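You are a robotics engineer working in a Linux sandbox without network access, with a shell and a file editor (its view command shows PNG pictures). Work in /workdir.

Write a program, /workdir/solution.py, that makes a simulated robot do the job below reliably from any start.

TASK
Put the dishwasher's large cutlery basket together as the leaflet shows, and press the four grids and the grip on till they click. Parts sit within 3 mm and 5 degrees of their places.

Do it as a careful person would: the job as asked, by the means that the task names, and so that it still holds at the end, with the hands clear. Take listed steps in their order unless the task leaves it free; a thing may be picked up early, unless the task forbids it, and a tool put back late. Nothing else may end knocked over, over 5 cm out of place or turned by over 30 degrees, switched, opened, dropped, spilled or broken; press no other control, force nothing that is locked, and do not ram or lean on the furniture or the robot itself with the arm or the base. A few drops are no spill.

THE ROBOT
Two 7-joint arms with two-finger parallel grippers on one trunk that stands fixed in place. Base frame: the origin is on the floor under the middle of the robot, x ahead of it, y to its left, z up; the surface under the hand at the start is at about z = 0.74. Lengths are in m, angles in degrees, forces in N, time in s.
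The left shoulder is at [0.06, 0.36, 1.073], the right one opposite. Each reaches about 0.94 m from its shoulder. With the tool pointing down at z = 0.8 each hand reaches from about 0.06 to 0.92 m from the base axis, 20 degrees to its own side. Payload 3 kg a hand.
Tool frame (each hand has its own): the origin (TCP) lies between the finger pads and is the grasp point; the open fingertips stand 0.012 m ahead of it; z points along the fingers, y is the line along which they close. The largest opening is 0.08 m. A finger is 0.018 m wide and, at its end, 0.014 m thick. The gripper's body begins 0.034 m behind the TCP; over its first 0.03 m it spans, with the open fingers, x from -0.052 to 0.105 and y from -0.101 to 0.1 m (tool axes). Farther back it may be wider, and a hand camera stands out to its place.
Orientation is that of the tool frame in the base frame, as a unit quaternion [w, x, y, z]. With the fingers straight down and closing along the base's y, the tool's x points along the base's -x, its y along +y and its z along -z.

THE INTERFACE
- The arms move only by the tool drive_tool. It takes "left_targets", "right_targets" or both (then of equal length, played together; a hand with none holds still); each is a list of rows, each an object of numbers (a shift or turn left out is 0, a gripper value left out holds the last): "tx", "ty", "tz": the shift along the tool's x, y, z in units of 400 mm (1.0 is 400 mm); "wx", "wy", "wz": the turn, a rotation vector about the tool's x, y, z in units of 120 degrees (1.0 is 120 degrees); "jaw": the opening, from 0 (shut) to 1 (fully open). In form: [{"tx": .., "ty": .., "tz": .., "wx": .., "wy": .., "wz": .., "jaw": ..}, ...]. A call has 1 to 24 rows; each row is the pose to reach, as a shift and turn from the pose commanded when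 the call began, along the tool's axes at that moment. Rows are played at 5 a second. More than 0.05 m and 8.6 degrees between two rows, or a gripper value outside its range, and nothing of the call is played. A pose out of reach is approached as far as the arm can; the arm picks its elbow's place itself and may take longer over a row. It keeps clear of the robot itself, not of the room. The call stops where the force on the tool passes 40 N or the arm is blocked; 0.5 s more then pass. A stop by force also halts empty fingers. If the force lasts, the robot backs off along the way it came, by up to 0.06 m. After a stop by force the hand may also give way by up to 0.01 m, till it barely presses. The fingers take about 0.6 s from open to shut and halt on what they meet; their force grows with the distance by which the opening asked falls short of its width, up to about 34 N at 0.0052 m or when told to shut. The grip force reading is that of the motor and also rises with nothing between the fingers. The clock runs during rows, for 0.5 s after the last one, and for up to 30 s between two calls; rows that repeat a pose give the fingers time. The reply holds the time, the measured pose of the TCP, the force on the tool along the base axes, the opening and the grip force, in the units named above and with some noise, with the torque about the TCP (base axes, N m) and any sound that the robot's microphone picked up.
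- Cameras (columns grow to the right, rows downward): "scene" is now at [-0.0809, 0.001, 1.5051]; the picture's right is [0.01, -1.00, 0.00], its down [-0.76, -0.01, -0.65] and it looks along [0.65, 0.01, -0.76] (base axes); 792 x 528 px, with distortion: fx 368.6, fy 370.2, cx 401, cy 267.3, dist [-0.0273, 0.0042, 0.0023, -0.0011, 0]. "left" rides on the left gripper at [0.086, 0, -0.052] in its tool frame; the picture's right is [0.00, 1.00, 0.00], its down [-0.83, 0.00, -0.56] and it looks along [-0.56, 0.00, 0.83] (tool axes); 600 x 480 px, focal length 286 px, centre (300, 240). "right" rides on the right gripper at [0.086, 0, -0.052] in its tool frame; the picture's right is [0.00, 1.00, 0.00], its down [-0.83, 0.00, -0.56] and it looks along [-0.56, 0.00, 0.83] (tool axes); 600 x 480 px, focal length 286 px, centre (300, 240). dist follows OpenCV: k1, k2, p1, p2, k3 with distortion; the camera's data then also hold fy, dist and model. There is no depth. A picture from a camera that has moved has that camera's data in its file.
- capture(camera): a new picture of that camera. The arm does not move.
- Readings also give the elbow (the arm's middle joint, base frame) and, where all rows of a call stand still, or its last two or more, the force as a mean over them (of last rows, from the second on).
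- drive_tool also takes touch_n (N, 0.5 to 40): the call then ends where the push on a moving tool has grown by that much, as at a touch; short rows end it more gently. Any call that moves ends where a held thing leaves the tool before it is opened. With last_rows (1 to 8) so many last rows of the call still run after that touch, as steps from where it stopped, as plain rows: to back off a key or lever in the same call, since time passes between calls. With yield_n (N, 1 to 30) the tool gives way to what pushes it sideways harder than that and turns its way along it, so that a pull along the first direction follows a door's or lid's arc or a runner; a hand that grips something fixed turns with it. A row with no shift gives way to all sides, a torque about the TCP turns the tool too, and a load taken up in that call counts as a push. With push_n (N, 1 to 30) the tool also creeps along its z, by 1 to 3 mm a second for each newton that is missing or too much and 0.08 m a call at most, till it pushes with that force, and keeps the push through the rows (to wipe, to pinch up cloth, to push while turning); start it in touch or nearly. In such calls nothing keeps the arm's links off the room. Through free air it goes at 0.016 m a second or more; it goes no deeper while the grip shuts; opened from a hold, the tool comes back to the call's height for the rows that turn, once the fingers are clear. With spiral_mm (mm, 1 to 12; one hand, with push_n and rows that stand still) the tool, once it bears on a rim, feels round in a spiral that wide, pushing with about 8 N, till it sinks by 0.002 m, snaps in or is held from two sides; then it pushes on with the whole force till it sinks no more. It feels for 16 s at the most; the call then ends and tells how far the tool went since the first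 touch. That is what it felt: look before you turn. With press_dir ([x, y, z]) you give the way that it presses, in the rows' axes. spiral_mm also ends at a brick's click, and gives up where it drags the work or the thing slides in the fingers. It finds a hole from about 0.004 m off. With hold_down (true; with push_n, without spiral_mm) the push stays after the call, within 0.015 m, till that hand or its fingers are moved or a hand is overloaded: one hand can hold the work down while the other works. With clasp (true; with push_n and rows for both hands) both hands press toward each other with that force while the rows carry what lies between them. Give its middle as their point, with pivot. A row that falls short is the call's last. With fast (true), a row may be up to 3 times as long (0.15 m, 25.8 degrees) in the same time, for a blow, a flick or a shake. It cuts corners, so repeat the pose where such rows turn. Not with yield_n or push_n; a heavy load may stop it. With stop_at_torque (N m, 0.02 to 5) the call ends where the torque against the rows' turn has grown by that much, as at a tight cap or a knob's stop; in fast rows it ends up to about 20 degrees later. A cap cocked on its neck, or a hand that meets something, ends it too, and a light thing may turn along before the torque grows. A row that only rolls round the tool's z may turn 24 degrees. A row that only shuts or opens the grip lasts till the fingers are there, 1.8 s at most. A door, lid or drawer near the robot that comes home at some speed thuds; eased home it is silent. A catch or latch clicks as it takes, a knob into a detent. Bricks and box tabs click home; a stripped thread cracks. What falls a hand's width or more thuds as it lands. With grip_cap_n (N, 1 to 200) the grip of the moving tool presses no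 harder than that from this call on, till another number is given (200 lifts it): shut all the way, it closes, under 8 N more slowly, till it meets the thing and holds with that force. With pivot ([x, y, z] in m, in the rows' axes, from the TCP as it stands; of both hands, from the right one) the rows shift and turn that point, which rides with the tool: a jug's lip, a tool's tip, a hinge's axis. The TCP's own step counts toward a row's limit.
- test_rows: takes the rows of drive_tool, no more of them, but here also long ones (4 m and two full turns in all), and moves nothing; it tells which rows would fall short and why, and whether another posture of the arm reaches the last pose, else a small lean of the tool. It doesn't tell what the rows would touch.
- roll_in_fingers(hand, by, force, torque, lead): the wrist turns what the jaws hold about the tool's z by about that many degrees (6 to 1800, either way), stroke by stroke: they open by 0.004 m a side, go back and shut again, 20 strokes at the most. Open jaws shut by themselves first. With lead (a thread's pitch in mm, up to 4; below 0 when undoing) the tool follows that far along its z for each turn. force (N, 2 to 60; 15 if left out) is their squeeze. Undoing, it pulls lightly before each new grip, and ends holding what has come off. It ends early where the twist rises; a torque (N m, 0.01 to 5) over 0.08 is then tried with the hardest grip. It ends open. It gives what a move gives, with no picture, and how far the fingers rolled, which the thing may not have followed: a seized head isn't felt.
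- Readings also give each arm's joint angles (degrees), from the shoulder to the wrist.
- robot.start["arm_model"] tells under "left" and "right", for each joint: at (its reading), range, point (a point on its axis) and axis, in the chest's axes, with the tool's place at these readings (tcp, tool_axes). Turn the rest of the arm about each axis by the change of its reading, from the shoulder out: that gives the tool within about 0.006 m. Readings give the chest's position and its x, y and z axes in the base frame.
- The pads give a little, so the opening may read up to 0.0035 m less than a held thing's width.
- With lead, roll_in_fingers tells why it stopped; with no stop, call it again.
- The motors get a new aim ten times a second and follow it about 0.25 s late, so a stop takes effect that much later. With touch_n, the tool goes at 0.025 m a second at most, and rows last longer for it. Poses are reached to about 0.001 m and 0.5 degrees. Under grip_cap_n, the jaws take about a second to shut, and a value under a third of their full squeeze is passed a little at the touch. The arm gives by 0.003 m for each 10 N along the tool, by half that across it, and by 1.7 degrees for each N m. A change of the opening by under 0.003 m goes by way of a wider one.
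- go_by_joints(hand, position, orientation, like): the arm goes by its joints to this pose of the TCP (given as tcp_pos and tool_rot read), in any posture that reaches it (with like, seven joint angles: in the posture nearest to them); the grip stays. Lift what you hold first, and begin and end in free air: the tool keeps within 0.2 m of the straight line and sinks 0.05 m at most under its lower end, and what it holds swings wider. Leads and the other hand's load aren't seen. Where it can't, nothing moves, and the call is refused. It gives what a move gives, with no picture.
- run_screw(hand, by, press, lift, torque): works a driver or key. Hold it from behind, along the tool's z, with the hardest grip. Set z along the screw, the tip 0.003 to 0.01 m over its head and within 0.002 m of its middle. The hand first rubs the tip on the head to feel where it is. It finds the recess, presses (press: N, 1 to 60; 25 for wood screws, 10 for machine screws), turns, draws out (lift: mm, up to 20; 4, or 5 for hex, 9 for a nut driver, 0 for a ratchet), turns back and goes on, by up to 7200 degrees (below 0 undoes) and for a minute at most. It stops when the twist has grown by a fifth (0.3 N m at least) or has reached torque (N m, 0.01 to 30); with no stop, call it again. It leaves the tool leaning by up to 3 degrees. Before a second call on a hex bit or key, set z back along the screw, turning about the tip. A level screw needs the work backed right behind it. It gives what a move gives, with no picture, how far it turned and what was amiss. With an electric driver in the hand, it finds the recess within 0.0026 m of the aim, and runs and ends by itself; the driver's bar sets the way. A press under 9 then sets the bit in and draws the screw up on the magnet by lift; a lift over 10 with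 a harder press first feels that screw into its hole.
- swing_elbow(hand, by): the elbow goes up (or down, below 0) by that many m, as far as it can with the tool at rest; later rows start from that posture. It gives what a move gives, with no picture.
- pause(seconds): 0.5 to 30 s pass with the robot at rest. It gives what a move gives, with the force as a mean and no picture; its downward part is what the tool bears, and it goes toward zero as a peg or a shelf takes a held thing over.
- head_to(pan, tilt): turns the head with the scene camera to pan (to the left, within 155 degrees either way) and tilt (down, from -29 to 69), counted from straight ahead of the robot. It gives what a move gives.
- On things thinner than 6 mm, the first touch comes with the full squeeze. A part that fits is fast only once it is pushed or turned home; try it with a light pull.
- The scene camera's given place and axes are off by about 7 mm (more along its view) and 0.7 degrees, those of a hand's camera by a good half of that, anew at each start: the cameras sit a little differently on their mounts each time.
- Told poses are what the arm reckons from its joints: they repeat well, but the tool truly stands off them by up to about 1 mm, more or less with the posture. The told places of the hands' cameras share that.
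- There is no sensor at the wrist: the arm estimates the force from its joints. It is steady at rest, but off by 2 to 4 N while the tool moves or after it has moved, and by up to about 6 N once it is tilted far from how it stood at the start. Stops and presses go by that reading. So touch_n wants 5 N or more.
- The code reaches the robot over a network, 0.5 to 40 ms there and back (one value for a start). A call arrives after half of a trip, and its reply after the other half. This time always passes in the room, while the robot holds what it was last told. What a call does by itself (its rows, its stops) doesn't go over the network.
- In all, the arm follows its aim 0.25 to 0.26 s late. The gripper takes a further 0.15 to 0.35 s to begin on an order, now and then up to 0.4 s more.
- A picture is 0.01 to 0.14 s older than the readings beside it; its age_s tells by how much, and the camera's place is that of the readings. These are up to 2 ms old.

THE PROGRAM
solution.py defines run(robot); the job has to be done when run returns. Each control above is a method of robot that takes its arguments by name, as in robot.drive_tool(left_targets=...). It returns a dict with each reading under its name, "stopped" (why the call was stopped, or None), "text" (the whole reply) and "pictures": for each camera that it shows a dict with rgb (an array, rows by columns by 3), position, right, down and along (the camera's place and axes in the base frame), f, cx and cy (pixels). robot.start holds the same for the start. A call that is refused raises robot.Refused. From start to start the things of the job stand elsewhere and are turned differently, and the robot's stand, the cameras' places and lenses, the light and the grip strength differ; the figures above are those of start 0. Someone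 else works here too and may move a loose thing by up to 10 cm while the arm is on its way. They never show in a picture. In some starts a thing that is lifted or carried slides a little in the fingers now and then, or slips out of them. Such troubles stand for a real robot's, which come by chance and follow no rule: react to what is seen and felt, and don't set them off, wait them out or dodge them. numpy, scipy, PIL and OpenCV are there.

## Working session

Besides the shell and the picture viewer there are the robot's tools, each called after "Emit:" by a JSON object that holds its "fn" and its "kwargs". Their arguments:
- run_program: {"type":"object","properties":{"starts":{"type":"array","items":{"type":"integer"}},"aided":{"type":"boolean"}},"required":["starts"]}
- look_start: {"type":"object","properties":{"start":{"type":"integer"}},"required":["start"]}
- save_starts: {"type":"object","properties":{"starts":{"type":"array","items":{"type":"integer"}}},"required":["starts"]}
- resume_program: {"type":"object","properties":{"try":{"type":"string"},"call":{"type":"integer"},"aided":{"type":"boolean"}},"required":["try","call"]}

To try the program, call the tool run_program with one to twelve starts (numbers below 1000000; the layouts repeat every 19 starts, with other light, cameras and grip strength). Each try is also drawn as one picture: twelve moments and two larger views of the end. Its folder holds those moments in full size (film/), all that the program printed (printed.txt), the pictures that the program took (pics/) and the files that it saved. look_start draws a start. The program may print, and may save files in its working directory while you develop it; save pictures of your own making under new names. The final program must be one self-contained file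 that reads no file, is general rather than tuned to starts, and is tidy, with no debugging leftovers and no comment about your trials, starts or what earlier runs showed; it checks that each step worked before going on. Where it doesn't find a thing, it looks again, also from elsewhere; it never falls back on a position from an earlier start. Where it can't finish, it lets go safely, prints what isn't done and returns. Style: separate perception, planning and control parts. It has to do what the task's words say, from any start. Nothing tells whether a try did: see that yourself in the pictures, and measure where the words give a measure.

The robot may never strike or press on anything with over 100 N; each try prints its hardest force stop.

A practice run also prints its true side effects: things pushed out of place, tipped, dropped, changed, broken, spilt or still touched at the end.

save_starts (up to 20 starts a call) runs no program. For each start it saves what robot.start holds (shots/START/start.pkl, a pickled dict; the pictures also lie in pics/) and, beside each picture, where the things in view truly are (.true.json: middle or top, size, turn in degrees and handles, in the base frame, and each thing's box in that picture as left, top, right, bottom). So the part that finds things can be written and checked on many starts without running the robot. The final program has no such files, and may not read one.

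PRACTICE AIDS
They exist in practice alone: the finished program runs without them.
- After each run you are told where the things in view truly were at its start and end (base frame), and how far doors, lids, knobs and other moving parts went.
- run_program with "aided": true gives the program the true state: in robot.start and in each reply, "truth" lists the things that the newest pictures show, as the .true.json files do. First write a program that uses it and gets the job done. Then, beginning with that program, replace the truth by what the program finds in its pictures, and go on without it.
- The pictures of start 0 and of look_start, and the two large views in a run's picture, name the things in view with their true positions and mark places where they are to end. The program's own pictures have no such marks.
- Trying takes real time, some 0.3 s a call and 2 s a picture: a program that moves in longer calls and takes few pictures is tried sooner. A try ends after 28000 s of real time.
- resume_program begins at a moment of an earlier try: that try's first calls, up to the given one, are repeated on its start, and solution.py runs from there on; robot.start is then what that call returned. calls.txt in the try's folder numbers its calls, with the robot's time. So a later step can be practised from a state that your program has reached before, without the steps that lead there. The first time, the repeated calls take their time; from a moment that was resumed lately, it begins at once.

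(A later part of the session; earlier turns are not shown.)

```bash
cd /workdir/dev; ls; wc -l p*.py; cat mk.sh; cat p0_head.py p1_shapes.py
```

```text
base.py
c0.py
dev.py
e1.py
e2.py
e3.py
e4.py
e5.py
e6.py
e7.py
e8.py
e9.py
g1.pkl
g1.py
g2.pkl
g2.py
g3.pkl
g3.py
g4.pkl
g4.py
g5.py
g6.py
leaf
log.py
mk.sh
old3
old4
p0_head.py
p1_shapes.py
p2_vision.py
p3_scene.py
p4_planning.py
p5_control.py
p6_job.py
par.sh
show.py
sm.sh
t_bask.py
t_bask2.py
t_conf.py
t_det.py
t_drop.py
t_leaf.py
t_plan.py
t_rank.py
t_search.py
t_snap.py
tools.py
   70 p0_head.py
  176 p1_shapes.py
  410 p2_vision.py
  253 p3_scene.py
  287 p4_planning.py
  120 p5_control.py
  316 p6_job.py
 1632 total
#!/bin/bash
# mk.sh extra...: solution.py = p*.py + extras
cd /workdir/dev; cat p[0-9]_*.py "$@" > ../solution.py; python3 -c "compile(open('/workdir/solution.py').read(),'s','exec')"
import functools
import itertools

import cv2
import numpy as np
from scipy.ndimage import maximum_filter
from scipy.spatial import cKDTree
from scipy.spatial.transform import Rotation

MM = 0.001
DEG = np.pi / 180


# ======================================================================================
# Geometry: poses are 4 x 4 matrices, lengths in m, angles in degrees unless told otherwise
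# ======================================================================================

def shift(x=0.0, y=0.0, z=0.0):
    pose = np.eye(4)
    pose[:3, 3] = x, y, z
    return pose


def turn(axis, degrees):
    pose = np.eye(4)
    pose[:3, :3] = Rotation.from_euler(axis, degrees, degrees=True).as_matrix()
    return pose


def inverse(pose):
    return np.linalg.inv(pose)


def apply(pose, points):
    return np.asarray(points) @ pose[:3, :3].T + pose[:3, 3]


def from_vector(vector):
    """The pose for a shift and a rotation vector (radians)."""
    pose = shift(*vector[:3])
    pose[:3, :3] = Rotation.from_rotvec(vector[3:]).as_matrix()
    return pose


def to_vector(pose):
    return np.r_[pose[:3, 3], Rotation.from_matrix(pose[:3, :3]).as_rotvec()]


def apart(a, b):
    """Distance and angle between two poses."""
    vector = to_vector(inverse(a) @ b)
    return np.linalg.norm(vector[:3]), np.linalg.norm(vector[3:]) / DEG


def raised(pose, height):
    return shift(z=height) @ pose


def yaw_of(pose):
    return np.arctan2(pose[1, 0], pose[0, 0]) / DEG


def lean_of(pose):
    return np.arccos(np.clip(pose[2, 2], -1, 1)) / DEG


def spread(mm, degrees):
    """Standard deviations of a pose, along and about its own axes."""
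    return np.r_[np.broadcast_to(mm, 3) * MM, np.broadcast_to(degrees, 3) * DEG]


# ======================================================================================
# The parts. Sizes in mm; each frame has x along the part and z up
# ======================================================================================

class Shape:
    """A union of boxes, with points sampled along its convex edges."""

    def __init__(self, boxes=(), tone=None, spacing=4.0, plain=(), lowest=-np.inf, top=np.inf):
        """Boxes are (x0, x1, y0, y1, z0, z1); plain ones hide things but give no edge points.

        Edges count from the height `lowest` up, where they stand against the background; from the
        height `top` up they also count where they show by their shading alone.
        """
        self.boxes = np.sort(np.reshape(list(boxes) + list(plain), (-1, 3, 2)), axis=2).transpose(0, 2, 1) * MM
        self.bounds = np.array([self.boxes[:, 0].min(axis=0), self.boxes[:, 1].max(axis=0)])
        self.corners = np.array([corner for box in self.boxes for corner in itertools.product(*box.T)])
        self.tone = tone
        points, tangents, faces = [np.zeros((0, 3))], [np.zeros((0, 3))], [np.zeros((0, 2, 3))]
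        for box, axis, i, j in itertools.product(self.boxes[:len(boxes)], range(3), (0, 1), (0, 1)):
            u, v = (axis + 1) % 3, (axis + 2) % 3
            length = box[1, axis] - box[0, axis]
            count = max(1, round(length / (spacing * MM)))
            line = np.zeros((count, 3))
            line[:, axis] = box[0, axis] + (np.arange(count) + 0.5) * length / count
            line[:, u], line[:, v] = box[i, u], box[j, v]
            first, second, along = np.eye(3)[u] * (2 * i - 1), np.eye(3)[v] * (2 * j - 1), np.eye(3)[axis]
            line = line[line[:, 2] >= lowest * MM]
            for a, b, c in itertools.product((-1, 1), (-1, 1), (-6, 6)):
                if (a, b) != (-1, -1):
                    line = line[self.distance(line + 0.1 * MM * (a * first + b * second + c * along)) > 0]
            points.append(line)
            tangents.append(np.tile(along, (len(line), 1)))
            faces.append(np.tile([first, second], (len(line), 1, 1)))
        self.points, self.tangents, self.faces = map(np.concatenate, (points, tangents, faces))
        self.creases = self.points[:, 2] >= top * MM
        self.outward = self.faces.sum(axis=1)
        self.outward[self.creases & (self.outward[:, 2] > 0), 2] = 0

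    def distance(self, points):
        """How far each point is from the shape; 0 inside it."""
        gaps = np.maximum(np.maximum(self.boxes[:, 0] - points[:, None], points[:, None] - self.boxes[:, 1]), 0)
        return np.sqrt(np.min(np.sum(gaps ** 2, axis=2), axis=1))

    def skin(self, spacing):
        """Points all over the boxes' faces."""
        faces = []
        for low, high in self.boxes:
            ticks = [np.linspace(a, b, int(np.ceil((b - a) / spacing)) + 1) for a, b in zip(low, high)]
            block = np.stack(np.meshgrid(*ticks), axis=-1).reshape(-1, 3)
            faces.append(block[np.any((block == low) | (block == high), axis=1)])
        return np.concatenate(faces)


def bars(low, high, windows, border, bar=3.0):
    """Spans of the frame and the bars of a row of equal windows."""
    first, last = np.broadcast_to(border, 2)
    pitch = (high - low - first - last + bar) / windows
    inner = [low + first + k * pitch for k in range(1, windows)]
    return [(low, low + first)] + [(end - bar, end) for end in inner] + [(high - last, high)]


def lattice(xs, ys, zs):
    """Boxes of a panel with windows, from its bars' spans along each axis (one span: its thickness)."""
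    spans = [xs, ys, zs]
    whole = [(each[0][0], each[-1][1]) for each in spans]
    return [sum(whole[:axis] + [span] + whole[axis + 1:], ())
            for axis in range(3) if len(spans[axis]) > 1 for span in spans[axis]]


def mirrored(boxes):
    """The boxes with their mirror images in x and in y."""
    images = {tuple(np.sort(np.reshape(box, (3, 2)) * [[x], [y], [1]]).ravel())
              for box in boxes for x in (1, -1) for y in (1, -1)}
    return sorted(images)


class Kind:
    """A sort of thing: its detailed shape, a plain hull to search and to steer by, and how it is fitted.

    A picture has to bear out `least` of its edge points for it to count as found. `widths` are what the fingers
    close on, along its y and, where they can, its x, and `tips` is the height on it that they reach down to. `depth`
    is how far it travels from its first touch to its seat.
    """

    def __init__(self, name, shape, hull, least, tips=0.0, widths=(), depth=0.0, clicks=False):
        self.name, self.shape, self.hull, self.least, self.clicks = name, shape, hull, least, clicks
        self.tips, self.widths, self.depth = tips * MM, np.multiply(widths, MM), depth * MM
        self.sure = 0.7 if shape.tone == "orange" else 0.45     # the share of its edges that a picture must bear out
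        self.middle = hull.bounds.mean(axis=0)
        self.skin = hull.skin(8 * MM)

    def resting(self, attitude=np.eye(4), height=0.0):
        """Its pose when it rests in an attitude at a height above the table, with its middle over the origin."""
        pose = attitude @ shift(*-self.middle)
        return raised(pose, TABLE + height - apply(pose, self.shape.corners)[:, 2].min())


def make_basket():
    rows = bars(0, 92, 4, (9, 6.8), 2.6)
    side = lattice(bars(-112, 112, 24, 6.1, 2.6), [(61, 64)], rows)
    end = lattice([(109, 112)], bars(-61, 61, 13, 5.8, 2.6), rows)
    floor = [(-109, 109, -61, 61, 0, 4)]
    ribs = [(31.7, 35, 56, 61, 4, 91.9), (39, 42.3, 56, 61, 4, 91.9), (104, 109, 2.5, 5.8, 4, 91.9)]
    shape = Shape(mirrored(side + end), "dark", 5, floor + mirrored(ribs), lowest=20, top=91)
    return Kind("basket", shape, Shape([(-112, 112, -64, 64, 0, 92)], "dark", 9), 250)


def make_wall():
    panel = lattice(bars(-108.5, 108.5, 23, 6, 2.8), [(-2, 2)], bars(0, 88, 4, 6, 2.8))
    handle = [(24.5, 31.5, -2.4, 2.4, 88, 118), (-31.5, 31.5, -2.4, 2.4, 118, 128)]
    ribs = [(31.7, 35, -7, 7, 0, 87.9), (39, 42.3, -7, 7, 0, 87.9)]
    shape = Shape(panel + mirrored(handle), "dark", 4, mirrored(ribs), top=87)
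    hull = Shape([(-108.5, 108.5, -2, 2, 0, 88)] + mirrored(handle), "dark", 8)
    return Kind("handle wall", shape, hull, 180, tips=112, widths=[4], depth=88)


def make_divider():
    panel = lattice(bars(-29.1, 29.1, 5, 6.2, 3.4), [(-1.55, 1.55)], bars(0, 88, 4, (5.5, 6.2), 3.4))
    hull = Shape([(-29.1, 29.1, -1.5, 1.5, 0, 88)], "white", 5)
    return Kind("divider", Shape(panel, "white", 3, top=0), hull, 90, tips=72, widths=[3], depth=88)


def make_grid():
    plate = lattice(bars(-37, 37, 4, 5, 3.1), bars(-30.5, 30.5, 4, 5, 3.1), [(8, 11)])
    fin = [(-15, 15, -2.5, 2.5, 11, 25)]
    skirts = mirrored([(31.5, 34, -12, 12, 0, 8), (-15.5, 15.5, 25.5, 28, 0, 8)])
    shape = Shape(plate, "orange", 2.5, fin + skirts, lowest=10.9, top=10.9)
    hull = Shape([(-37, 37, -30.5, 30.5, 8, 11)], "orange", 5, fin + [(-32, 32, -26, 26, 0, 8)])
    return Kind("grid", shape, hull, 60, tips=14, widths=[5, 30], depth=8, clicks=True)


def make_grip():
    block = [(-36.3, 36.3, -7, 7, 0, 16)]
    shape, hull = Shape(block, "orange", 1.5), Shape(block, "orange", 3)
    return Kind("grip", shape, hull, 50, tips=4.5, widths=[14, 72.6], depth=10, clicks=True)


def make_leaflet():
    """Its board, which leans back; the frame's z runs up along it."""
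    board = [(-210, 210, 0, 2, 0, 301)]
    return Kind("leaflet", Shape(board, "white", 8), Shape(board, "white", 15), 40)


BASKET, WALL, DIVIDER, GRID, GRIP, LEAFLET = (
    make() for make in (make_basket, make_wall, make_divider, make_grid, make_grip, make_leaflet))

TABLE = 0.74
TRAY_FLOOR = 4 * MM
TALLEST = 0.14              # nothing but the leaflet stands higher above the table
LEAFLET_LEAN = turn("x", -30)
# How a plate may come to rest after a fall: flat, propped up by something, or leaning against it
FALLEN = [turn("y", roll) @ turn("x", pitch)
          for pitch, roll in ((90, 0), (75, 0), (90, 15), (60, 0), (75, 15), (75, -15), (40, 0), (20, 0))]

# The leaflet's steps: each part with its seat in the basket's frame
STEPS = [(WALL, shift(z=4 * MM)),
         *[(DIVIDER, shift(x * 37 * MM, y * 31.5 * MM, 4 * MM) @ turn("z", 90)) for x in (-1, 1) for y in (-1, 1)],
         *[(GRID, shift(x * 73.8 * MM, y * 31.5 * MM, 84 * MM)) for x in (-1, 1) for y in (-1, 1)],
         (GRIP, shift(z=122 * MM))]

# The hand in the tool's frame
CAMERA = shift(0.0866, 0, -0.052) @ turn("y", -34.18) @ turn("z", 90)
PALM = Shape(plain=[(-32, 32, -103, 103, -105, -35), (-52, 60, -30, 30, -120, -55), (60, 108, -22, 22, -90, -32),
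                    (-65, 65, -65, 65, -300, -120)])
KNUCKLES = Shape(plain=[(-34, 34, -103, 103, -60, -33)])      # what the hand's own camera sees of the palm
WIDE = 0.08


@functools.lru_cache(maxsize=64)
def fingers(gap):
    """The two fingers in the tool's frame, a little larger than they are."""
    inner = gap / MM / 2 - 1.5
    boxes = [(-11, 11, inner, inner + 18, -14, 13), (-14, 14, inner + 4, inner + 30, -45, -14)]
    return Shape(plain=mirrored(boxes))
```

```bash
cd /workdir/dev; cat p3_scene.py
```

```text
# --------------------------------------------------------------------------------------
# The scene: what is known about the things on the table, and how pictures change it
# --------------------------------------------------------------------------------------

CELLS = np.array([(x, y) for x in np.arange(0.35, 1.0, 0.1) for y in np.arange(-0.7, 0.75, 0.1)])
STANDING = spread((4, 4, 1), (0.2, 0.2, 3))
MOUNTING = spread(4, 0.6)
OWN_ARM = spread(0.5, 0.07)
OTHER_ARM = spread(1.5, 0.25)


class Thing:
    def __init__(self, kind, pose, failed=()):
        self.kind, self.pose = kind, pose
        self.failed = list(failed)      # the hands and grasps that have been tried on it in vain

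    def body(self, sigma=None):
        return Body(self.kind.shape, Estimate(self.pose, sigma))

    @property
    def middle(self):
        return apply(self.pose, self.kind.middle)

    @property
    def fallen(self):
        return not self.kind.clicks and self.kind is not LEAFLET and lean_of(self.pose) > 8

    def distance(self, point):
        return self.kind.hull.distance(apply(inverse(self.pose), [point]))[0]

    def overlaps(self, other):
        margin = 0.025 if self.kind.shape.tone == other.kind.shape.tone or other.kind is LEAFLET else 0.002
        return min(self.distance(other.middle), other.distance(self.middle)) < margin


def both_ways(pose):
    return [pose, pose @ turn("z", 180)]


def levelled(pose):
    return shift(pose[0, 3], pose[1, 3], TABLE) @ turn("z", yaw_of(pose))


def looseness(thing):
    """How far a thing may differ from the way in which it was taken to rest."""
    if thing.kind is BASKET:
        return spread((5, 5, 3), (0.5, 0.5, 3))
    if thing.fallen:
        return spread(5, 6)
    return spread((5, 5, 3), 6 if thing.kind.clicks else (1.5, 1.5, 3))


def depths(picture):
    """The heights above their true ones at which things may seem to stand in a picture."""
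    return np.arange(-9, 10, 3) * MM if picture.mount.error is None else (0,)


class Scene:
    def __init__(self):
        self.basket = self.leaflet = None
        self.loose = []         # parts that are still to be fitted
        self.fitted = []        # (kind, seat) of those in the basket

    def contents(self):
        return [Thing(kind, self.basket.pose @ seat) for kind, seat in self.fitted] if self.basket else []

    def things(self, *without):
        everything = [self.basket, self.leaflet, *self.loose, *self.contents()]
        return [thing for thing in everything if thing is not None and thing not in without]

    def screens(self, *without):
        """Bodies that only hide what is behind them."""
        return [thing.body() for thing in self.things(*without)]

    def hulls(self):
        """Plain bodies for the large things, behind which nothing is to be found."""
        return [Body(thing.kind.hull, Estimate(thing.pose)) for thing in (self.leaflet, self.basket) if thing]

    def cloud(self, *without):
        """Points all over the things, for the hands to keep away from."""
        return np.concatenate([apply(thing.pose, thing.kind.skin) for thing in self.things(*without)] + [np.zeros((1, 3))])

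    def detect(self, picture, kind, dropped=False):
        """Things of a kind that a picture seems to show and that aren't known yet, the likeliest first."""
        known, screens = self.things(), self.screens()
        starts = [start for start in self._candidates(picture, kind, dropped)
                  if not any(map(Thing(kind, start).overlaps, known))]
        starts = [pose for start in distinct(starts, 4 * MM, 4)
                  for pose in likely_poses(picture, kind, start, screens, 7.5 * MM, 4, heights=depths(picture))[:1]]
        bodies = [fitted_from([picture], kind, start, looseness(Thing(kind, start)), screens) for start in starts]
        bodies.sort(key=lambda body: -body.merit)
        found = []
        for body in bodies:
            thing = Thing(kind, body.pose)
            if (body.support > kind.sure and body.count > kind.least and body.merit > 0.3 * bodies[0].merit
                    and not any(map(thing.overlaps, known + found))):
                found.append(thing)
        return found

    def _candidates(self, picture, kind, dropped=False):
        """Rough poses at which a picture may show a kind of thing: as it is laid out, or also as it may land."""
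        hulls, floor = self.hulls(), TRAY_FLOOR / 2
        half_turn, whole_turn = np.arange(0, 180, 5), np.arange(0, 360, 6)
        if kind is LEAFLET:
            cells = [cell for cell in CELLS if cell[0] > 0.7 and abs(cell[1]) < 0.4]
            rest = shift(z=TABLE + floor) @ LEAFLET_LEAN
            return search(picture, kind, rest, cells, np.arange(-114, -65, 3), 0.05, 6, hulls, "white")
        if kind.clicks:
            heights = (floor, 0.09, 0.122) if dropped else (floor,)     # also on the basket, and on its handle
            return [pose for height in heights
                    for pose in search(picture, kind, kind.resting(height=height), orange_spots(picture, height + 0.01),
                                       half_turn, 0.025, 10, hulls, "orange")]
        distances = np.linalg.norm(np.c_[CELLS, np.full(len(CELLS), TABLE)] - picture.pose[:3, 3], axis=1)
        cells = CELLS[distances < (0.55 if dropped else 0.8)]
        ways = [(kind.resting(height=floor), half_turn, 10 if kind is DIVIDER else 3)]
        ways += [(kind.resting(attitude, floor), whole_turn, 3) for attitude in FALLEN if dropped]
        return [pose for rest, yaws, count in ways for tone in (kind.hull.tone, "busy")
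                for pose in search(picture, kind, rest, busy_cells(picture, cells, apply(rest, kind.middle)[2], hulls),
                                   yaws, 0.05, count, hulls, tone)]

    def confirm(self, part, pictures):
        """Measure a loose part in close pictures; where they disagree, in the first alone. Tells whether it is there."""
        for count in range(len(pictures), 0, -1):
            body = track(pictures[:count], part.kind, part.pose, looseness(part), self.screens(part))
            if body.weakest > 0.5 * part.kind.sure and body.support > part.kind.sure and body.count > 60:
                part.pose = body.pose
                return True
        return False

    def measure_basket(self, picture, hidden_by=(), anywhere=False):
        """The basket's pose in one picture, near where it was or also anywhere; None if it isn't seen.

        One that has been moved is taken to have kept the order of its ends.
        """
        def fitted_near(pose):
            self.basket = Thing(BASKET, min(both_ways(pose), key=lambda way: apart(way, last.pose)[1]) if last else pose)
            others = [*self.screens(self.basket), *hidden_by]
            return track([picture], BASKET, self.basket.pose, looseness(self.basket), others, heights=depths(picture))

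        last = self.basket
        bodies = [fitted_near(last.pose)] if last else []
        if anywhere and not any(body.support > 0.7 for body in bodies):
            self.basket = None
            roughs = [levelled(pose) for pose in self._candidates(picture, BASKET)
                      if not last or apart(pose, last.pose)[0] < 0.2]
            bodies += [body for body in map(fitted_near, distinct(roughs, 0.015, 6))
                       if body.support > 0.55 and body.count > BASKET.least and not (last and body.merit < 1.2 * bodies[0].merit)]
        body = max(bodies, key=lambda each: each.merit, default=None)
        if body is None or body.support < 0.5 or body.count < 100:
            self.basket = last
            return None
        self.basket = Thing(BASKET, levelled(body.pose))
        return body.pose

    def measure_leaflet(self, pictures):
        """Place the leaflet, which the hands must not brush, as well as these pictures allow."""
        sigma = spread((8, 8, 3), (0.5, 0.5, 3))
        starts = [self.leaflet] if self.leaflet else self.detect(pictures[0], LEAFLET)[:1]
        for start in starts:
            body = track(pictures, LEAFLET, start.pose, sigma, self.screens(self.leaflet))
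            self.leaflet = Thing(LEAFLET, body.pose if body.support > 0.4 else start.pose)

    def calibrate(self, mount, pictures):
        """Find how a hand's camera truly sits, from its pictures of the basket. Tells whether they agree."""
        seen = [self.measure_basket(picture, anywhere=picture is pictures[0]) for picture in pictures]
        usable = [(picture, pose) for picture, pose in zip(pictures, seen) if pose is not None]
        if len(usable) < 3:
            return False
        for picture, pose in usable:
            picture.shift_view(pose, self.basket.pose)
            picture.sway.sigma = OWN_ARM
        basket, mount.sigma = self.basket.body(spread((10, 10, 0.5), (0.05, 0.05, 5))), MOUNTING
        fit([picture for picture, _ in usable], [basket, *self.screens(self.basket)], (2, 2, 2, 1.5))
        sways = [np.abs(to_vector(picture.sway.pose)) for picture, _ in usable]
        mount.sigma = None
        for picture in pictures:
            picture.sway = Estimate(np.eye(4))
        if basket.weakest < 0.45 or np.any(sways > 4 * OWN_ARM):
            mount.pose, mount.error = mount.prior, None
            return False
        self.basket.pose = levelled(basket.pose)
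        return True

    def _align(self, pictures, hidden_by):
        """Fit the basket to the working hand's picture (the first) and to the other hand's, whose arm errs otherwise."""
        seen = [self.measure_basket(picture, hidden_by, picture is pictures[-1]) for picture in reversed(pictures)]
        if all(pose is None for pose in seen):
            return None
        if len(seen) == 2 and seen[0] is not None:
            if np.any(np.greater(apart(seen[0], self.basket.pose), (0.007, 2.5))):
                return None
            pictures[1].shift_view(seen[0], self.basket.pose)
        basket = self.basket.body(STANDING)
        for picture in pictures[1:]:
            picture.sway.sigma = OTHER_ARM
        fit(pictures, [basket, *self.screens(self.basket), *hidden_by])
        for picture in pictures:
            picture.sway.sigma = None
        self.basket.pose = levelled(basket.pose)
        return basket

    def gauge(self, pictures, part, tool):
        """Measure a held part and the basket together, as the working arm sees them.

        Returns the basket's pose; None if it isn't where it was, or the part isn't seen.
        """
        basket = self._align(pictures, [part.body()])
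        if basket is None:
            return None
        sigma = in_fingers(tool, part.pose)
        held = track(pictures, part.kind, part.pose, sigma, self.screens(), tool @ turn("x", 90))
        held.estimate.prior = squeezed(tool, held.pose)
        for picture in pictures[1:]:
            picture.sway.sigma = OTHER_ARM
        fit(pictures, [basket, held, *self.screens(self.basket)], (3, 2, 2, 1.5))
        if min(basket.support, held.support) < 0.4 or min(basket.count, held.count) < 50:
            return None
        part.pose, self.basket.pose = held.pose, levelled(basket.pose)
        return basket.pose

    def offset_from_seat(self, pictures, kind, seat):
        """How a part sits, counted from its seat; None if it isn't seen there."""
        basket = self._align(pictures, [Thing(kind, self.basket.pose @ seat).body()])
        if basket is None:
            return None
        bodies = [fitted_from(pictures, kind, raised(basket.pose @ seat, height), spread((1, 1, 2), 1), self.screens())
                  for height in (0, 0.005, 0.01, 0.016, 0.022, 0.03, 0.04)]
        part = max(bodies, key=lambda body: body.support * (1.1 if body is bodies[0] else 1.0))
        if part.support < 0.4 or part.count < 25:
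            return None
        return inverse(basket.pose @ seat) @ part.pose


def pinched_axis(tool, pose):
    """Which of a part's axes the fingers close along."""
    return np.argmax(np.abs(pose[:3, :3].T @ tool[:3, 1]))


def in_fingers(tool, pose):
    """How far a held part may differ from its last known pose: it shifts and turns between the pads."""
    pinched = np.arange(3) == pinched_axis(tool, pose)
    return spread(np.where(pinched, 1, 3), np.where(pinched, 3, 1))


def squeezed(tool, pose):
    """The nearest pose that the fingers allow a part: square to the pads and midway between them."""
    local = inverse(tool) @ pose
    normal = local[:3, pinched_axis(tool, pose)]
    square = from_vector(np.r_[0, 0, 0, np.cross(normal, (0, np.sign(normal[1]), 0))]) @ local
    square[1, 3] = 0
    return tool @ square
```

```bash
cd /workdir/dev; cat p4_planning.py
```

```text
# ======================================================================================
# Planning: reach, clearance, routes, viewpoints and grasps
# ======================================================================================

SIDES = {"left": 1, "right": -1}
DOWN = turn("y", 180)       # fingers down, the camera on the robot's side of them
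ARM_GAP = 0.04              # kept between the two arms
LOOK_HEIGHT = 0.06          # of the last look at a part, above its grasp
CRUISE = TABLE + TALLEST + 0.012    # the lowest point of what is carried


def tool_pose(place, yaw=0.0, pitch=0.0):
    """A tool pose; with a pitch the fingers point away from the camera's side."""
    return shift(*place) @ turn("z", yaw) @ turn("y", -pitch) @ DOWN


def rest_pose(side):
    return tool_pose((0.38, 0.52 * SIDES[side], 1.08), 15 * SIDES[side])


def shoulder(side):
    return np.array([0.06, 0.36 * SIDES[side], 1.073])


def bearing(side, point):
    x, y, _ = point - shoulder(side)
    return np.arctan2(y, x) / DEG


def wrist(side, tool):
    flange = apply(tool, [0, 0, -0.207])
    outward = flange - shoulder(side)
    outward -= tool[:3, 2] * (outward @ tool[:3, 2])
    return flange - 0.088 * outward / np.linalg.norm(outward)


def heading(side, tool):
    """The tool's yaw, in the turn that the last joint allows, and that joint's angle."""
    rotation, base = (tool @ DOWN)[:3, :3], bearing(side, wrist(side, tool))
    yaw = np.arctan2(rotation[1, 0] - rotation[0, 1], rotation[0, 0] + rotation[1, 1]) / DEG
    joint = (SIDES[side] * (yaw - base) + 225) % 360 - 225
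    return base + SIDES[side] * joint, joint


def slack(side, tool):
    """How far a pose lies inside the arm's reach; below 0 outside it."""
    place = wrist(side, tool)
    stretch = np.linalg.norm(place - shoulder(side))
    off_trunk = place[0] - 0.17
    return min(0.712 - stretch, stretch - 0.25, off_trunk, (150 - abs(heading(side, tool)[1] + 45)) * 0.004)


def arm_balls(side, tool, elbow=None):
    """Middles and radii of balls that cover the hand and the forearm; an unknown elbow is taken to be up."""
    start, end = shoulder(side), wrist(side, tool)
    if elbow is None:
        span = np.linalg.norm(end - start)
        along = (end - start) / span
        up = np.array([0, 0, 1]) - along * along[2]
        ahead = (span ** 2 + 0.327 ** 2 - 0.393 ** 2) / (2 * span)
        elbow = start + along * ahead + up / np.linalg.norm(up) * np.sqrt(max(0.327 ** 2 - ahead ** 2, 0))
    hand = np.array([(0, 30, -10, 35), (0, -30, -10, 35), (0, 65, -70, 55), (0, -65, -70, 55), (0, 0, -70, 55),
                     (85, 0, -55, 35), (0, 0, -145, 65), (0, 0, -225, 70)]) * MM
    return np.c_[np.r_[apply(tool, hand[:, :3]), np.linspace(end, elbow, 6)], np.r_[hand[:, 3], [0.075] * 6]]


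def arm_gap(side, tools, balls):
    """The least room between an arm at some tool poses and the other arm's balls."""
    mine = np.concatenate([arm_balls(side, tool) for tool in tools])[:, None]
    return np.min(np.linalg.norm(mine[..., :3] - balls[:, :3], axis=2) - mine[..., 3] - balls[:, 3])


def opposite(side):
    return "right" if side == "left" else "left"


def clearance(cloud, tool, fingers_shape=None):
    """The room between the hand and the things, the trays' rims included."""
    near = apply(inverse(tool), cloud)
    near = near[np.all(np.abs(near - (0, 0, -0.12)) < (0.18, 0.18, 0.25), axis=1)]
    shapes = [PALM, fingers_shape] if fingers_shape else [PALM]
    over_rims = apply(tool, PALM.corners)[:, 2].min() - TABLE - 0.015
    return min([over_rims] + [shape.distance(near).min(initial=0.07) for shape in shapes])


def between(side, start, goal, step=0.035):
    """Poses from a start to a goal, in steps that the arm takes, turning the way that the wrist can."""
    yaws = [heading(side, pose)[0] for pose in (start, goal)]
    leans = [to_vector(turn("z", -yaw) @ pose @ DOWN)[3:] for yaw, pose in zip(yaws, (start, goal))]
    ends = np.array([np.r_[pose[:3, 3], yaw * DEG, lean] for pose, yaw, lean in zip((start, goal), yaws, leans)])
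    change = ends[1] - ends[0]
    steps = max(1, int(np.ceil(max(np.linalg.norm(change[:3]) / step, np.linalg.norm(change[3:]) / (7 * DEG)))))
    return [shift(*row[:3]) @ turn("z", row[3] / DEG) @ from_vector(np.r_[0, 0, 0, row[4:]]) @ DOWN
            for row in np.linspace(*ends, steps + 1)[1:]]


def routes(side, start, goal, cloud, gap, hang):
    """Ways that lead up, across and down to a goal, clear of the things, the most direct first.

    `hang` is how far a load reaches below the tool.
    """
    def lifted(pose, height, pull=0.0):
        inward = (shoulder(side) - pose[:3, 3]) * (1, 1, 0)
        return shift(*inward / np.linalg.norm(inward) * pull) @ raised(pose, max(0, height - pose[2, 3]))

    def room(poses):
        return min(min(clearance(cloud, pose, shape), slack(side, pose) + 0.02) for pose in poses)

    shape, cruise = fingers(gap), CRUISE + (hang or 0.04)
    ways = [[lifted(start, height), lifted(start, height, pull), lifted(goal, height, pull), lifted(goal, height)]
            for pull in (0, 0.08, 0.16) for height in (cruise, cruise + 0.07)]
    ways.append([lifted(start, cruise), lifted(start, cruise, 0.08), rest_pose(side), lifted(goal, cruise)])
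    if not hang and np.linalg.norm((goal - start)[:2, 3]) < 0.12:
        ways.insert(0, [])
    enough, tried = min(0.02, room([start, goal]) - 2 * MM), []
    for way in ways:
        poses = [start]
        for stop in way + [goal]:
            if np.abs(stop - poses[-1]).max() > 1e-4 or len(poses) == 1 and stop is goal:
                poses += between(side, poses[-1], stop)
        if not any(np.array_equal(poses, other) for _, other in tried):
            tried.append((room(poses), poses))
            if tried[-1][0] >= enough:
                yield poses[1:]
    for space, poses in sorted(tried, key=lambda each: -each[0]):
        if min(enough - 0.005, 0.004) < space < enough:
            yield poses[1:]


def view_of(target, distance, yaw, pitch):
    """The tool pose from which the hand's camera looks straight at a point."""
    camera = tool_pose((0, 0, 0), yaw, pitch) @ CAMERA
    return tool_pose(target - apply(camera, [0, 0, distance]), yaw, pitch)


def viewpoints(side, target, distance, yaws, pitch, cloud, balls=None):
    """Free tool poses that differ from each other, those nearest to a wished view first, clear of an arm's balls."""
    def cost(view):
        off = min(abs((view[1] - yaw + 180) % 360 - 180) for yaw in yaws)
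        return (off / 25) ** 2 + ((view[0] - distance) / 0.05) ** 2 + ((view[2] - pitch) / 15) ** 2

    views = itertools.product(distance + np.arange(-0.04, 0.21, 0.04), np.arange(-180, 180, 10), range(-20, 36, 5))
    shape, given = fingers(WIDE), []
    for view in sorted(views, key=cost):
        tool = view_of(target, *view)
        if (tool[2, 3] > TABLE + TALLEST + 0.04 and slack(side, tool) > 0.005 and abs(heading(side, tool)[1]) < 110
                and all(apart(tool, other)[0] > 0.06 for other in given)
                and (balls is None or arm_gap(side, [tool], balls) > ARM_GAP + 0.02)
                and clearance(cloud, tool, shape) > 0.04):
            given.append(tool)
            yield tool


class Grasp:
    """A way to take a part, given by the tool's poses in the part's frame after and before the fingers close."""

    def __init__(self, hold, width, cost, approach=None):
        self.hold, self.width, self.cost = hold, width, cost
        self.approach = hold if approach is None else approach
        self.opening = min(width + 0.02, WIDE)


@functools.lru_cache(maxsize=None)
def top_grasps(kind):
    """The ways to take a part from above, as it is to be set, the plainest first.

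    The tool may close across it, lean in the plane between its fingers, sit off the middle, or come rolled, in
    which case the part turns to the pads as they close.
    """
    ways = [(across, 0, 0.0) for across in range(len(kind.widths))]
    if kind is GRIP:
        ways += [(0, roll, offset) for roll in (0, 12, -12) for offset in (0, 0.02, -0.02) if roll or offset]
    grasps = []
    for (across, roll, offset), lean, flip in itertools.product(ways, (0, 8, -8, 14, -14, 20, -20, 28, -28), (0, 180)):
        height = kind.tips + (12 * np.cos(lean * DEG) + 9 * np.sin(abs(lean) * DEG) + 0.35 * abs(roll)) * MM
        hold = tool_pose((offset, 0, height), flip + 90 * across, lean)
        rolled = shift(z=kind.middle[2]) @ turn("x", roll) @ shift(z=-kind.middle[2])
        cost = abs(lean) + 2 * abs(roll) + 800 * abs(offset) + 400 * kind.widths[across] * across
        grasps.append(Grasp(hold, kind.widths[across], cost, rolled @ hold))
    return sorted(grasps, key=lambda grasp: grasp.cost)


@functools.lru_cache(maxsize=None)
def face_grasps(kind):
    """The ways to take a plate that lies flat, which leave its top free: by its side edges, or by a pair of ribs."""
    width, sideways, back = (58.2, (0,), 8) if kind is DIVIDER else (10.6, (37, -37), 12)
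    return [Grasp(turn("z", face) @ tool_pose(np.array([x, -back, z]) * MM, 90, 90), width * MM, abs(z - 30) / 2)
            for z in (30, 44, 14) for x in sideways for face in (0, 180)]


def meeting_poses(giver):
    """Where a hand holds out a plate, half upright, for the other one to take."""
    return both_ways(shift(0.42, 0.03 * SIDES[giver], 0.96) @ turn("x", 45 * SIDES[giver]))


def strain(side, tool, height, cloud, fingers_shape=None):
    """How hard it is for a hand to come down to a pose from a height above it; infinite if it can't."""
    reach = min(slack(side, tool), slack(side, raised(tool, height)))
    room = clearance(cloud, tool, fingers_shape) if reach > 0 and lean_of(tool @ DOWN) < 55 else 0
    if room < 4 * MM:
        return np.inf
    return 1000 * (max(0.02 - reach, 0) + max(0.02 - room, 0)) + abs(heading(side, tool)[1] + 10) / 30


def plan_setting(side, kind, hold, goals, cloud):
    """The best of the goals for a part that the tool holds at `hold`: (strain, goal, height of the release).

    A divider slides down the last bit by itself, which keeps the palm off the handle.
    """
    heights = (0.018, 0.03, 0.042) if kind is DIVIDER else (0.0,)
    rated = [(strain(side, raised(goal @ hold, height), kind.depth + 0.06 - height, cloud) + 1500 * (height - heights[0]),
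              goal, height) for goal in goals for height in heights]
    return min(rated, key=lambda each: each[0])


def plan_transfer(part, goals, cloud, sides=SIDES, grasps=top_grasps):
    """The best hand and grasp to take a part to one of the goals: (strain, side, grasp)."""
    best = (np.inf, None, None)
    for grasp, side in itertools.product(grasps(part.kind), sides):
        total = grasp.cost + 20 * part.failed.count((side, grasp))
        if total < best[0]:
            total += strain(side, part.pose @ grasp.approach, LOOK_HEIGHT + 0.1, cloud, fingers(grasp.opening))
        if total < best[0]:
            total += plan_setting(side, part.kind, grasp.hold, goals, cloud)[0]
        if total < best[0]:
            best = (total, side, grasp)
    return best


def free_places(cloud):
    """Poses on the bare table in front of the robot, the roomiest and handiest first."""
    tree = cKDTree(cloud[:, :2])
    spots = sorted(itertools.product(np.arange(0.38, 0.7, 0.04), np.arange(-0.24, 0.2, 0.04)),
                   key=lambda spot: abs(spot[0] - 0.48) + abs(spot[1]) - 3 * min(tree.query(spot)[0], 0.13))
    return [shift(*spot, TABLE) for spot in spots if tree.query(spot)[0] > 0.07]


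def plan_relay(part, goals, cloud):
    """For a part that no one grasp takes to a goal: the poses on the table where it can be taken anew."""
    for place, yaw in itertools.product(free_places(cloud)[:12], (0, 90, 45, 135)):
        stop = place @ turn("z", yaw)
        if (plan_transfer(Thing(part.kind, stop), goals, cloud)[0] < 30
                and plan_transfer(part, both_ways(stop), cloud)[0] < np.inf):
            return both_ways(stop)
    return None


def plan_handover(plate, goals, cloud):
    """For a plate that lies flat: (strain, the hand that picks it up, its pose). A divider may go either way up."""
    poses = [plate.pose] + [plate.pose @ shift(z=2 * plate.kind.middle[2]) @ turn("y", 180)] * (plate.kind is DIVIDER)
    options = []
    for giver in SIDES:
        onward = plan_transfer(Thing(plate.kind, meeting_poses(giver)[0]), goals, cloud, [opposite(giver)])[0]
        options += [(onward + plan_transfer(Thing(plate.kind, pose, plate.failed), meeting_poses(giver), cloud, [giver],
                                            face_grasps)[0], giver, pose) for pose in poses]
    return min(options, key=lambda option: option[0])


def plan_drag(plate, cloud):
    """For a plate that lies too near to something for a grasp: a hand, and the poses between which it drags it clear.

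    The way leads toward the robot rather than sideways, where the trays stand.
    """
    def room(offset):
        return tree.query(skin[:, :2] + offset)[0].min()

    def free_for_grasp(offset):
        return any(clearance(cloud, shift(*offset) @ plate.pose @ grasp.hold) > 0.025 for grasp in face_grasps(plate.kind)[:4])

    tree, skin = cKDTree(cloud[:, :2]), apply(plate.pose, plate.kind.skin)
    inner = plate.middle + 0.7 * (skin - plate.middle)
    spot = raised(shift(*inner[tree.query(inner[:, :2])[0].argmax()]), 0.016)
    touches = [(side, spot @ tool_pose((0, 0, 0), yaw, pitch), abs(pitch) / 3)
               for side, yaw, pitch in itertools.product(SIDES, range(0, 360, 10), (0, 10, -20, -40))]
    touches.sort(key=lambda touch: touch[2] + strain(*touch[:2], 0.16, cloud, fingers(0)))
    offsets = [length * np.array([np.cos(angle), np.sin(angle)])
               for length in np.arange(0.03, 0.25, 0.02) for angle in np.arange(0, 360, 15) * DEG]
    for offset in sorted(offsets, key=lambda offset: np.linalg.norm(offset) + offset[0] / 2 + abs(offset[1])):
        shares = np.linspace(0, 1, 8)
        if (plate.middle[0] + offset[0] > 0.36 and free_for_grasp(offset)
                and all(room(share * offset) > min(room(0) - 3 * MM, 0.02) for share in shares)):
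            for side, tool, _ in touches[:12]:
                if all(strain(side, shift(*share * offset) @ tool, 0.1, cloud, fingers(0)) < np.inf for share in shares):
                    return side, tool, shift(*offset) @ tool
    return None
```

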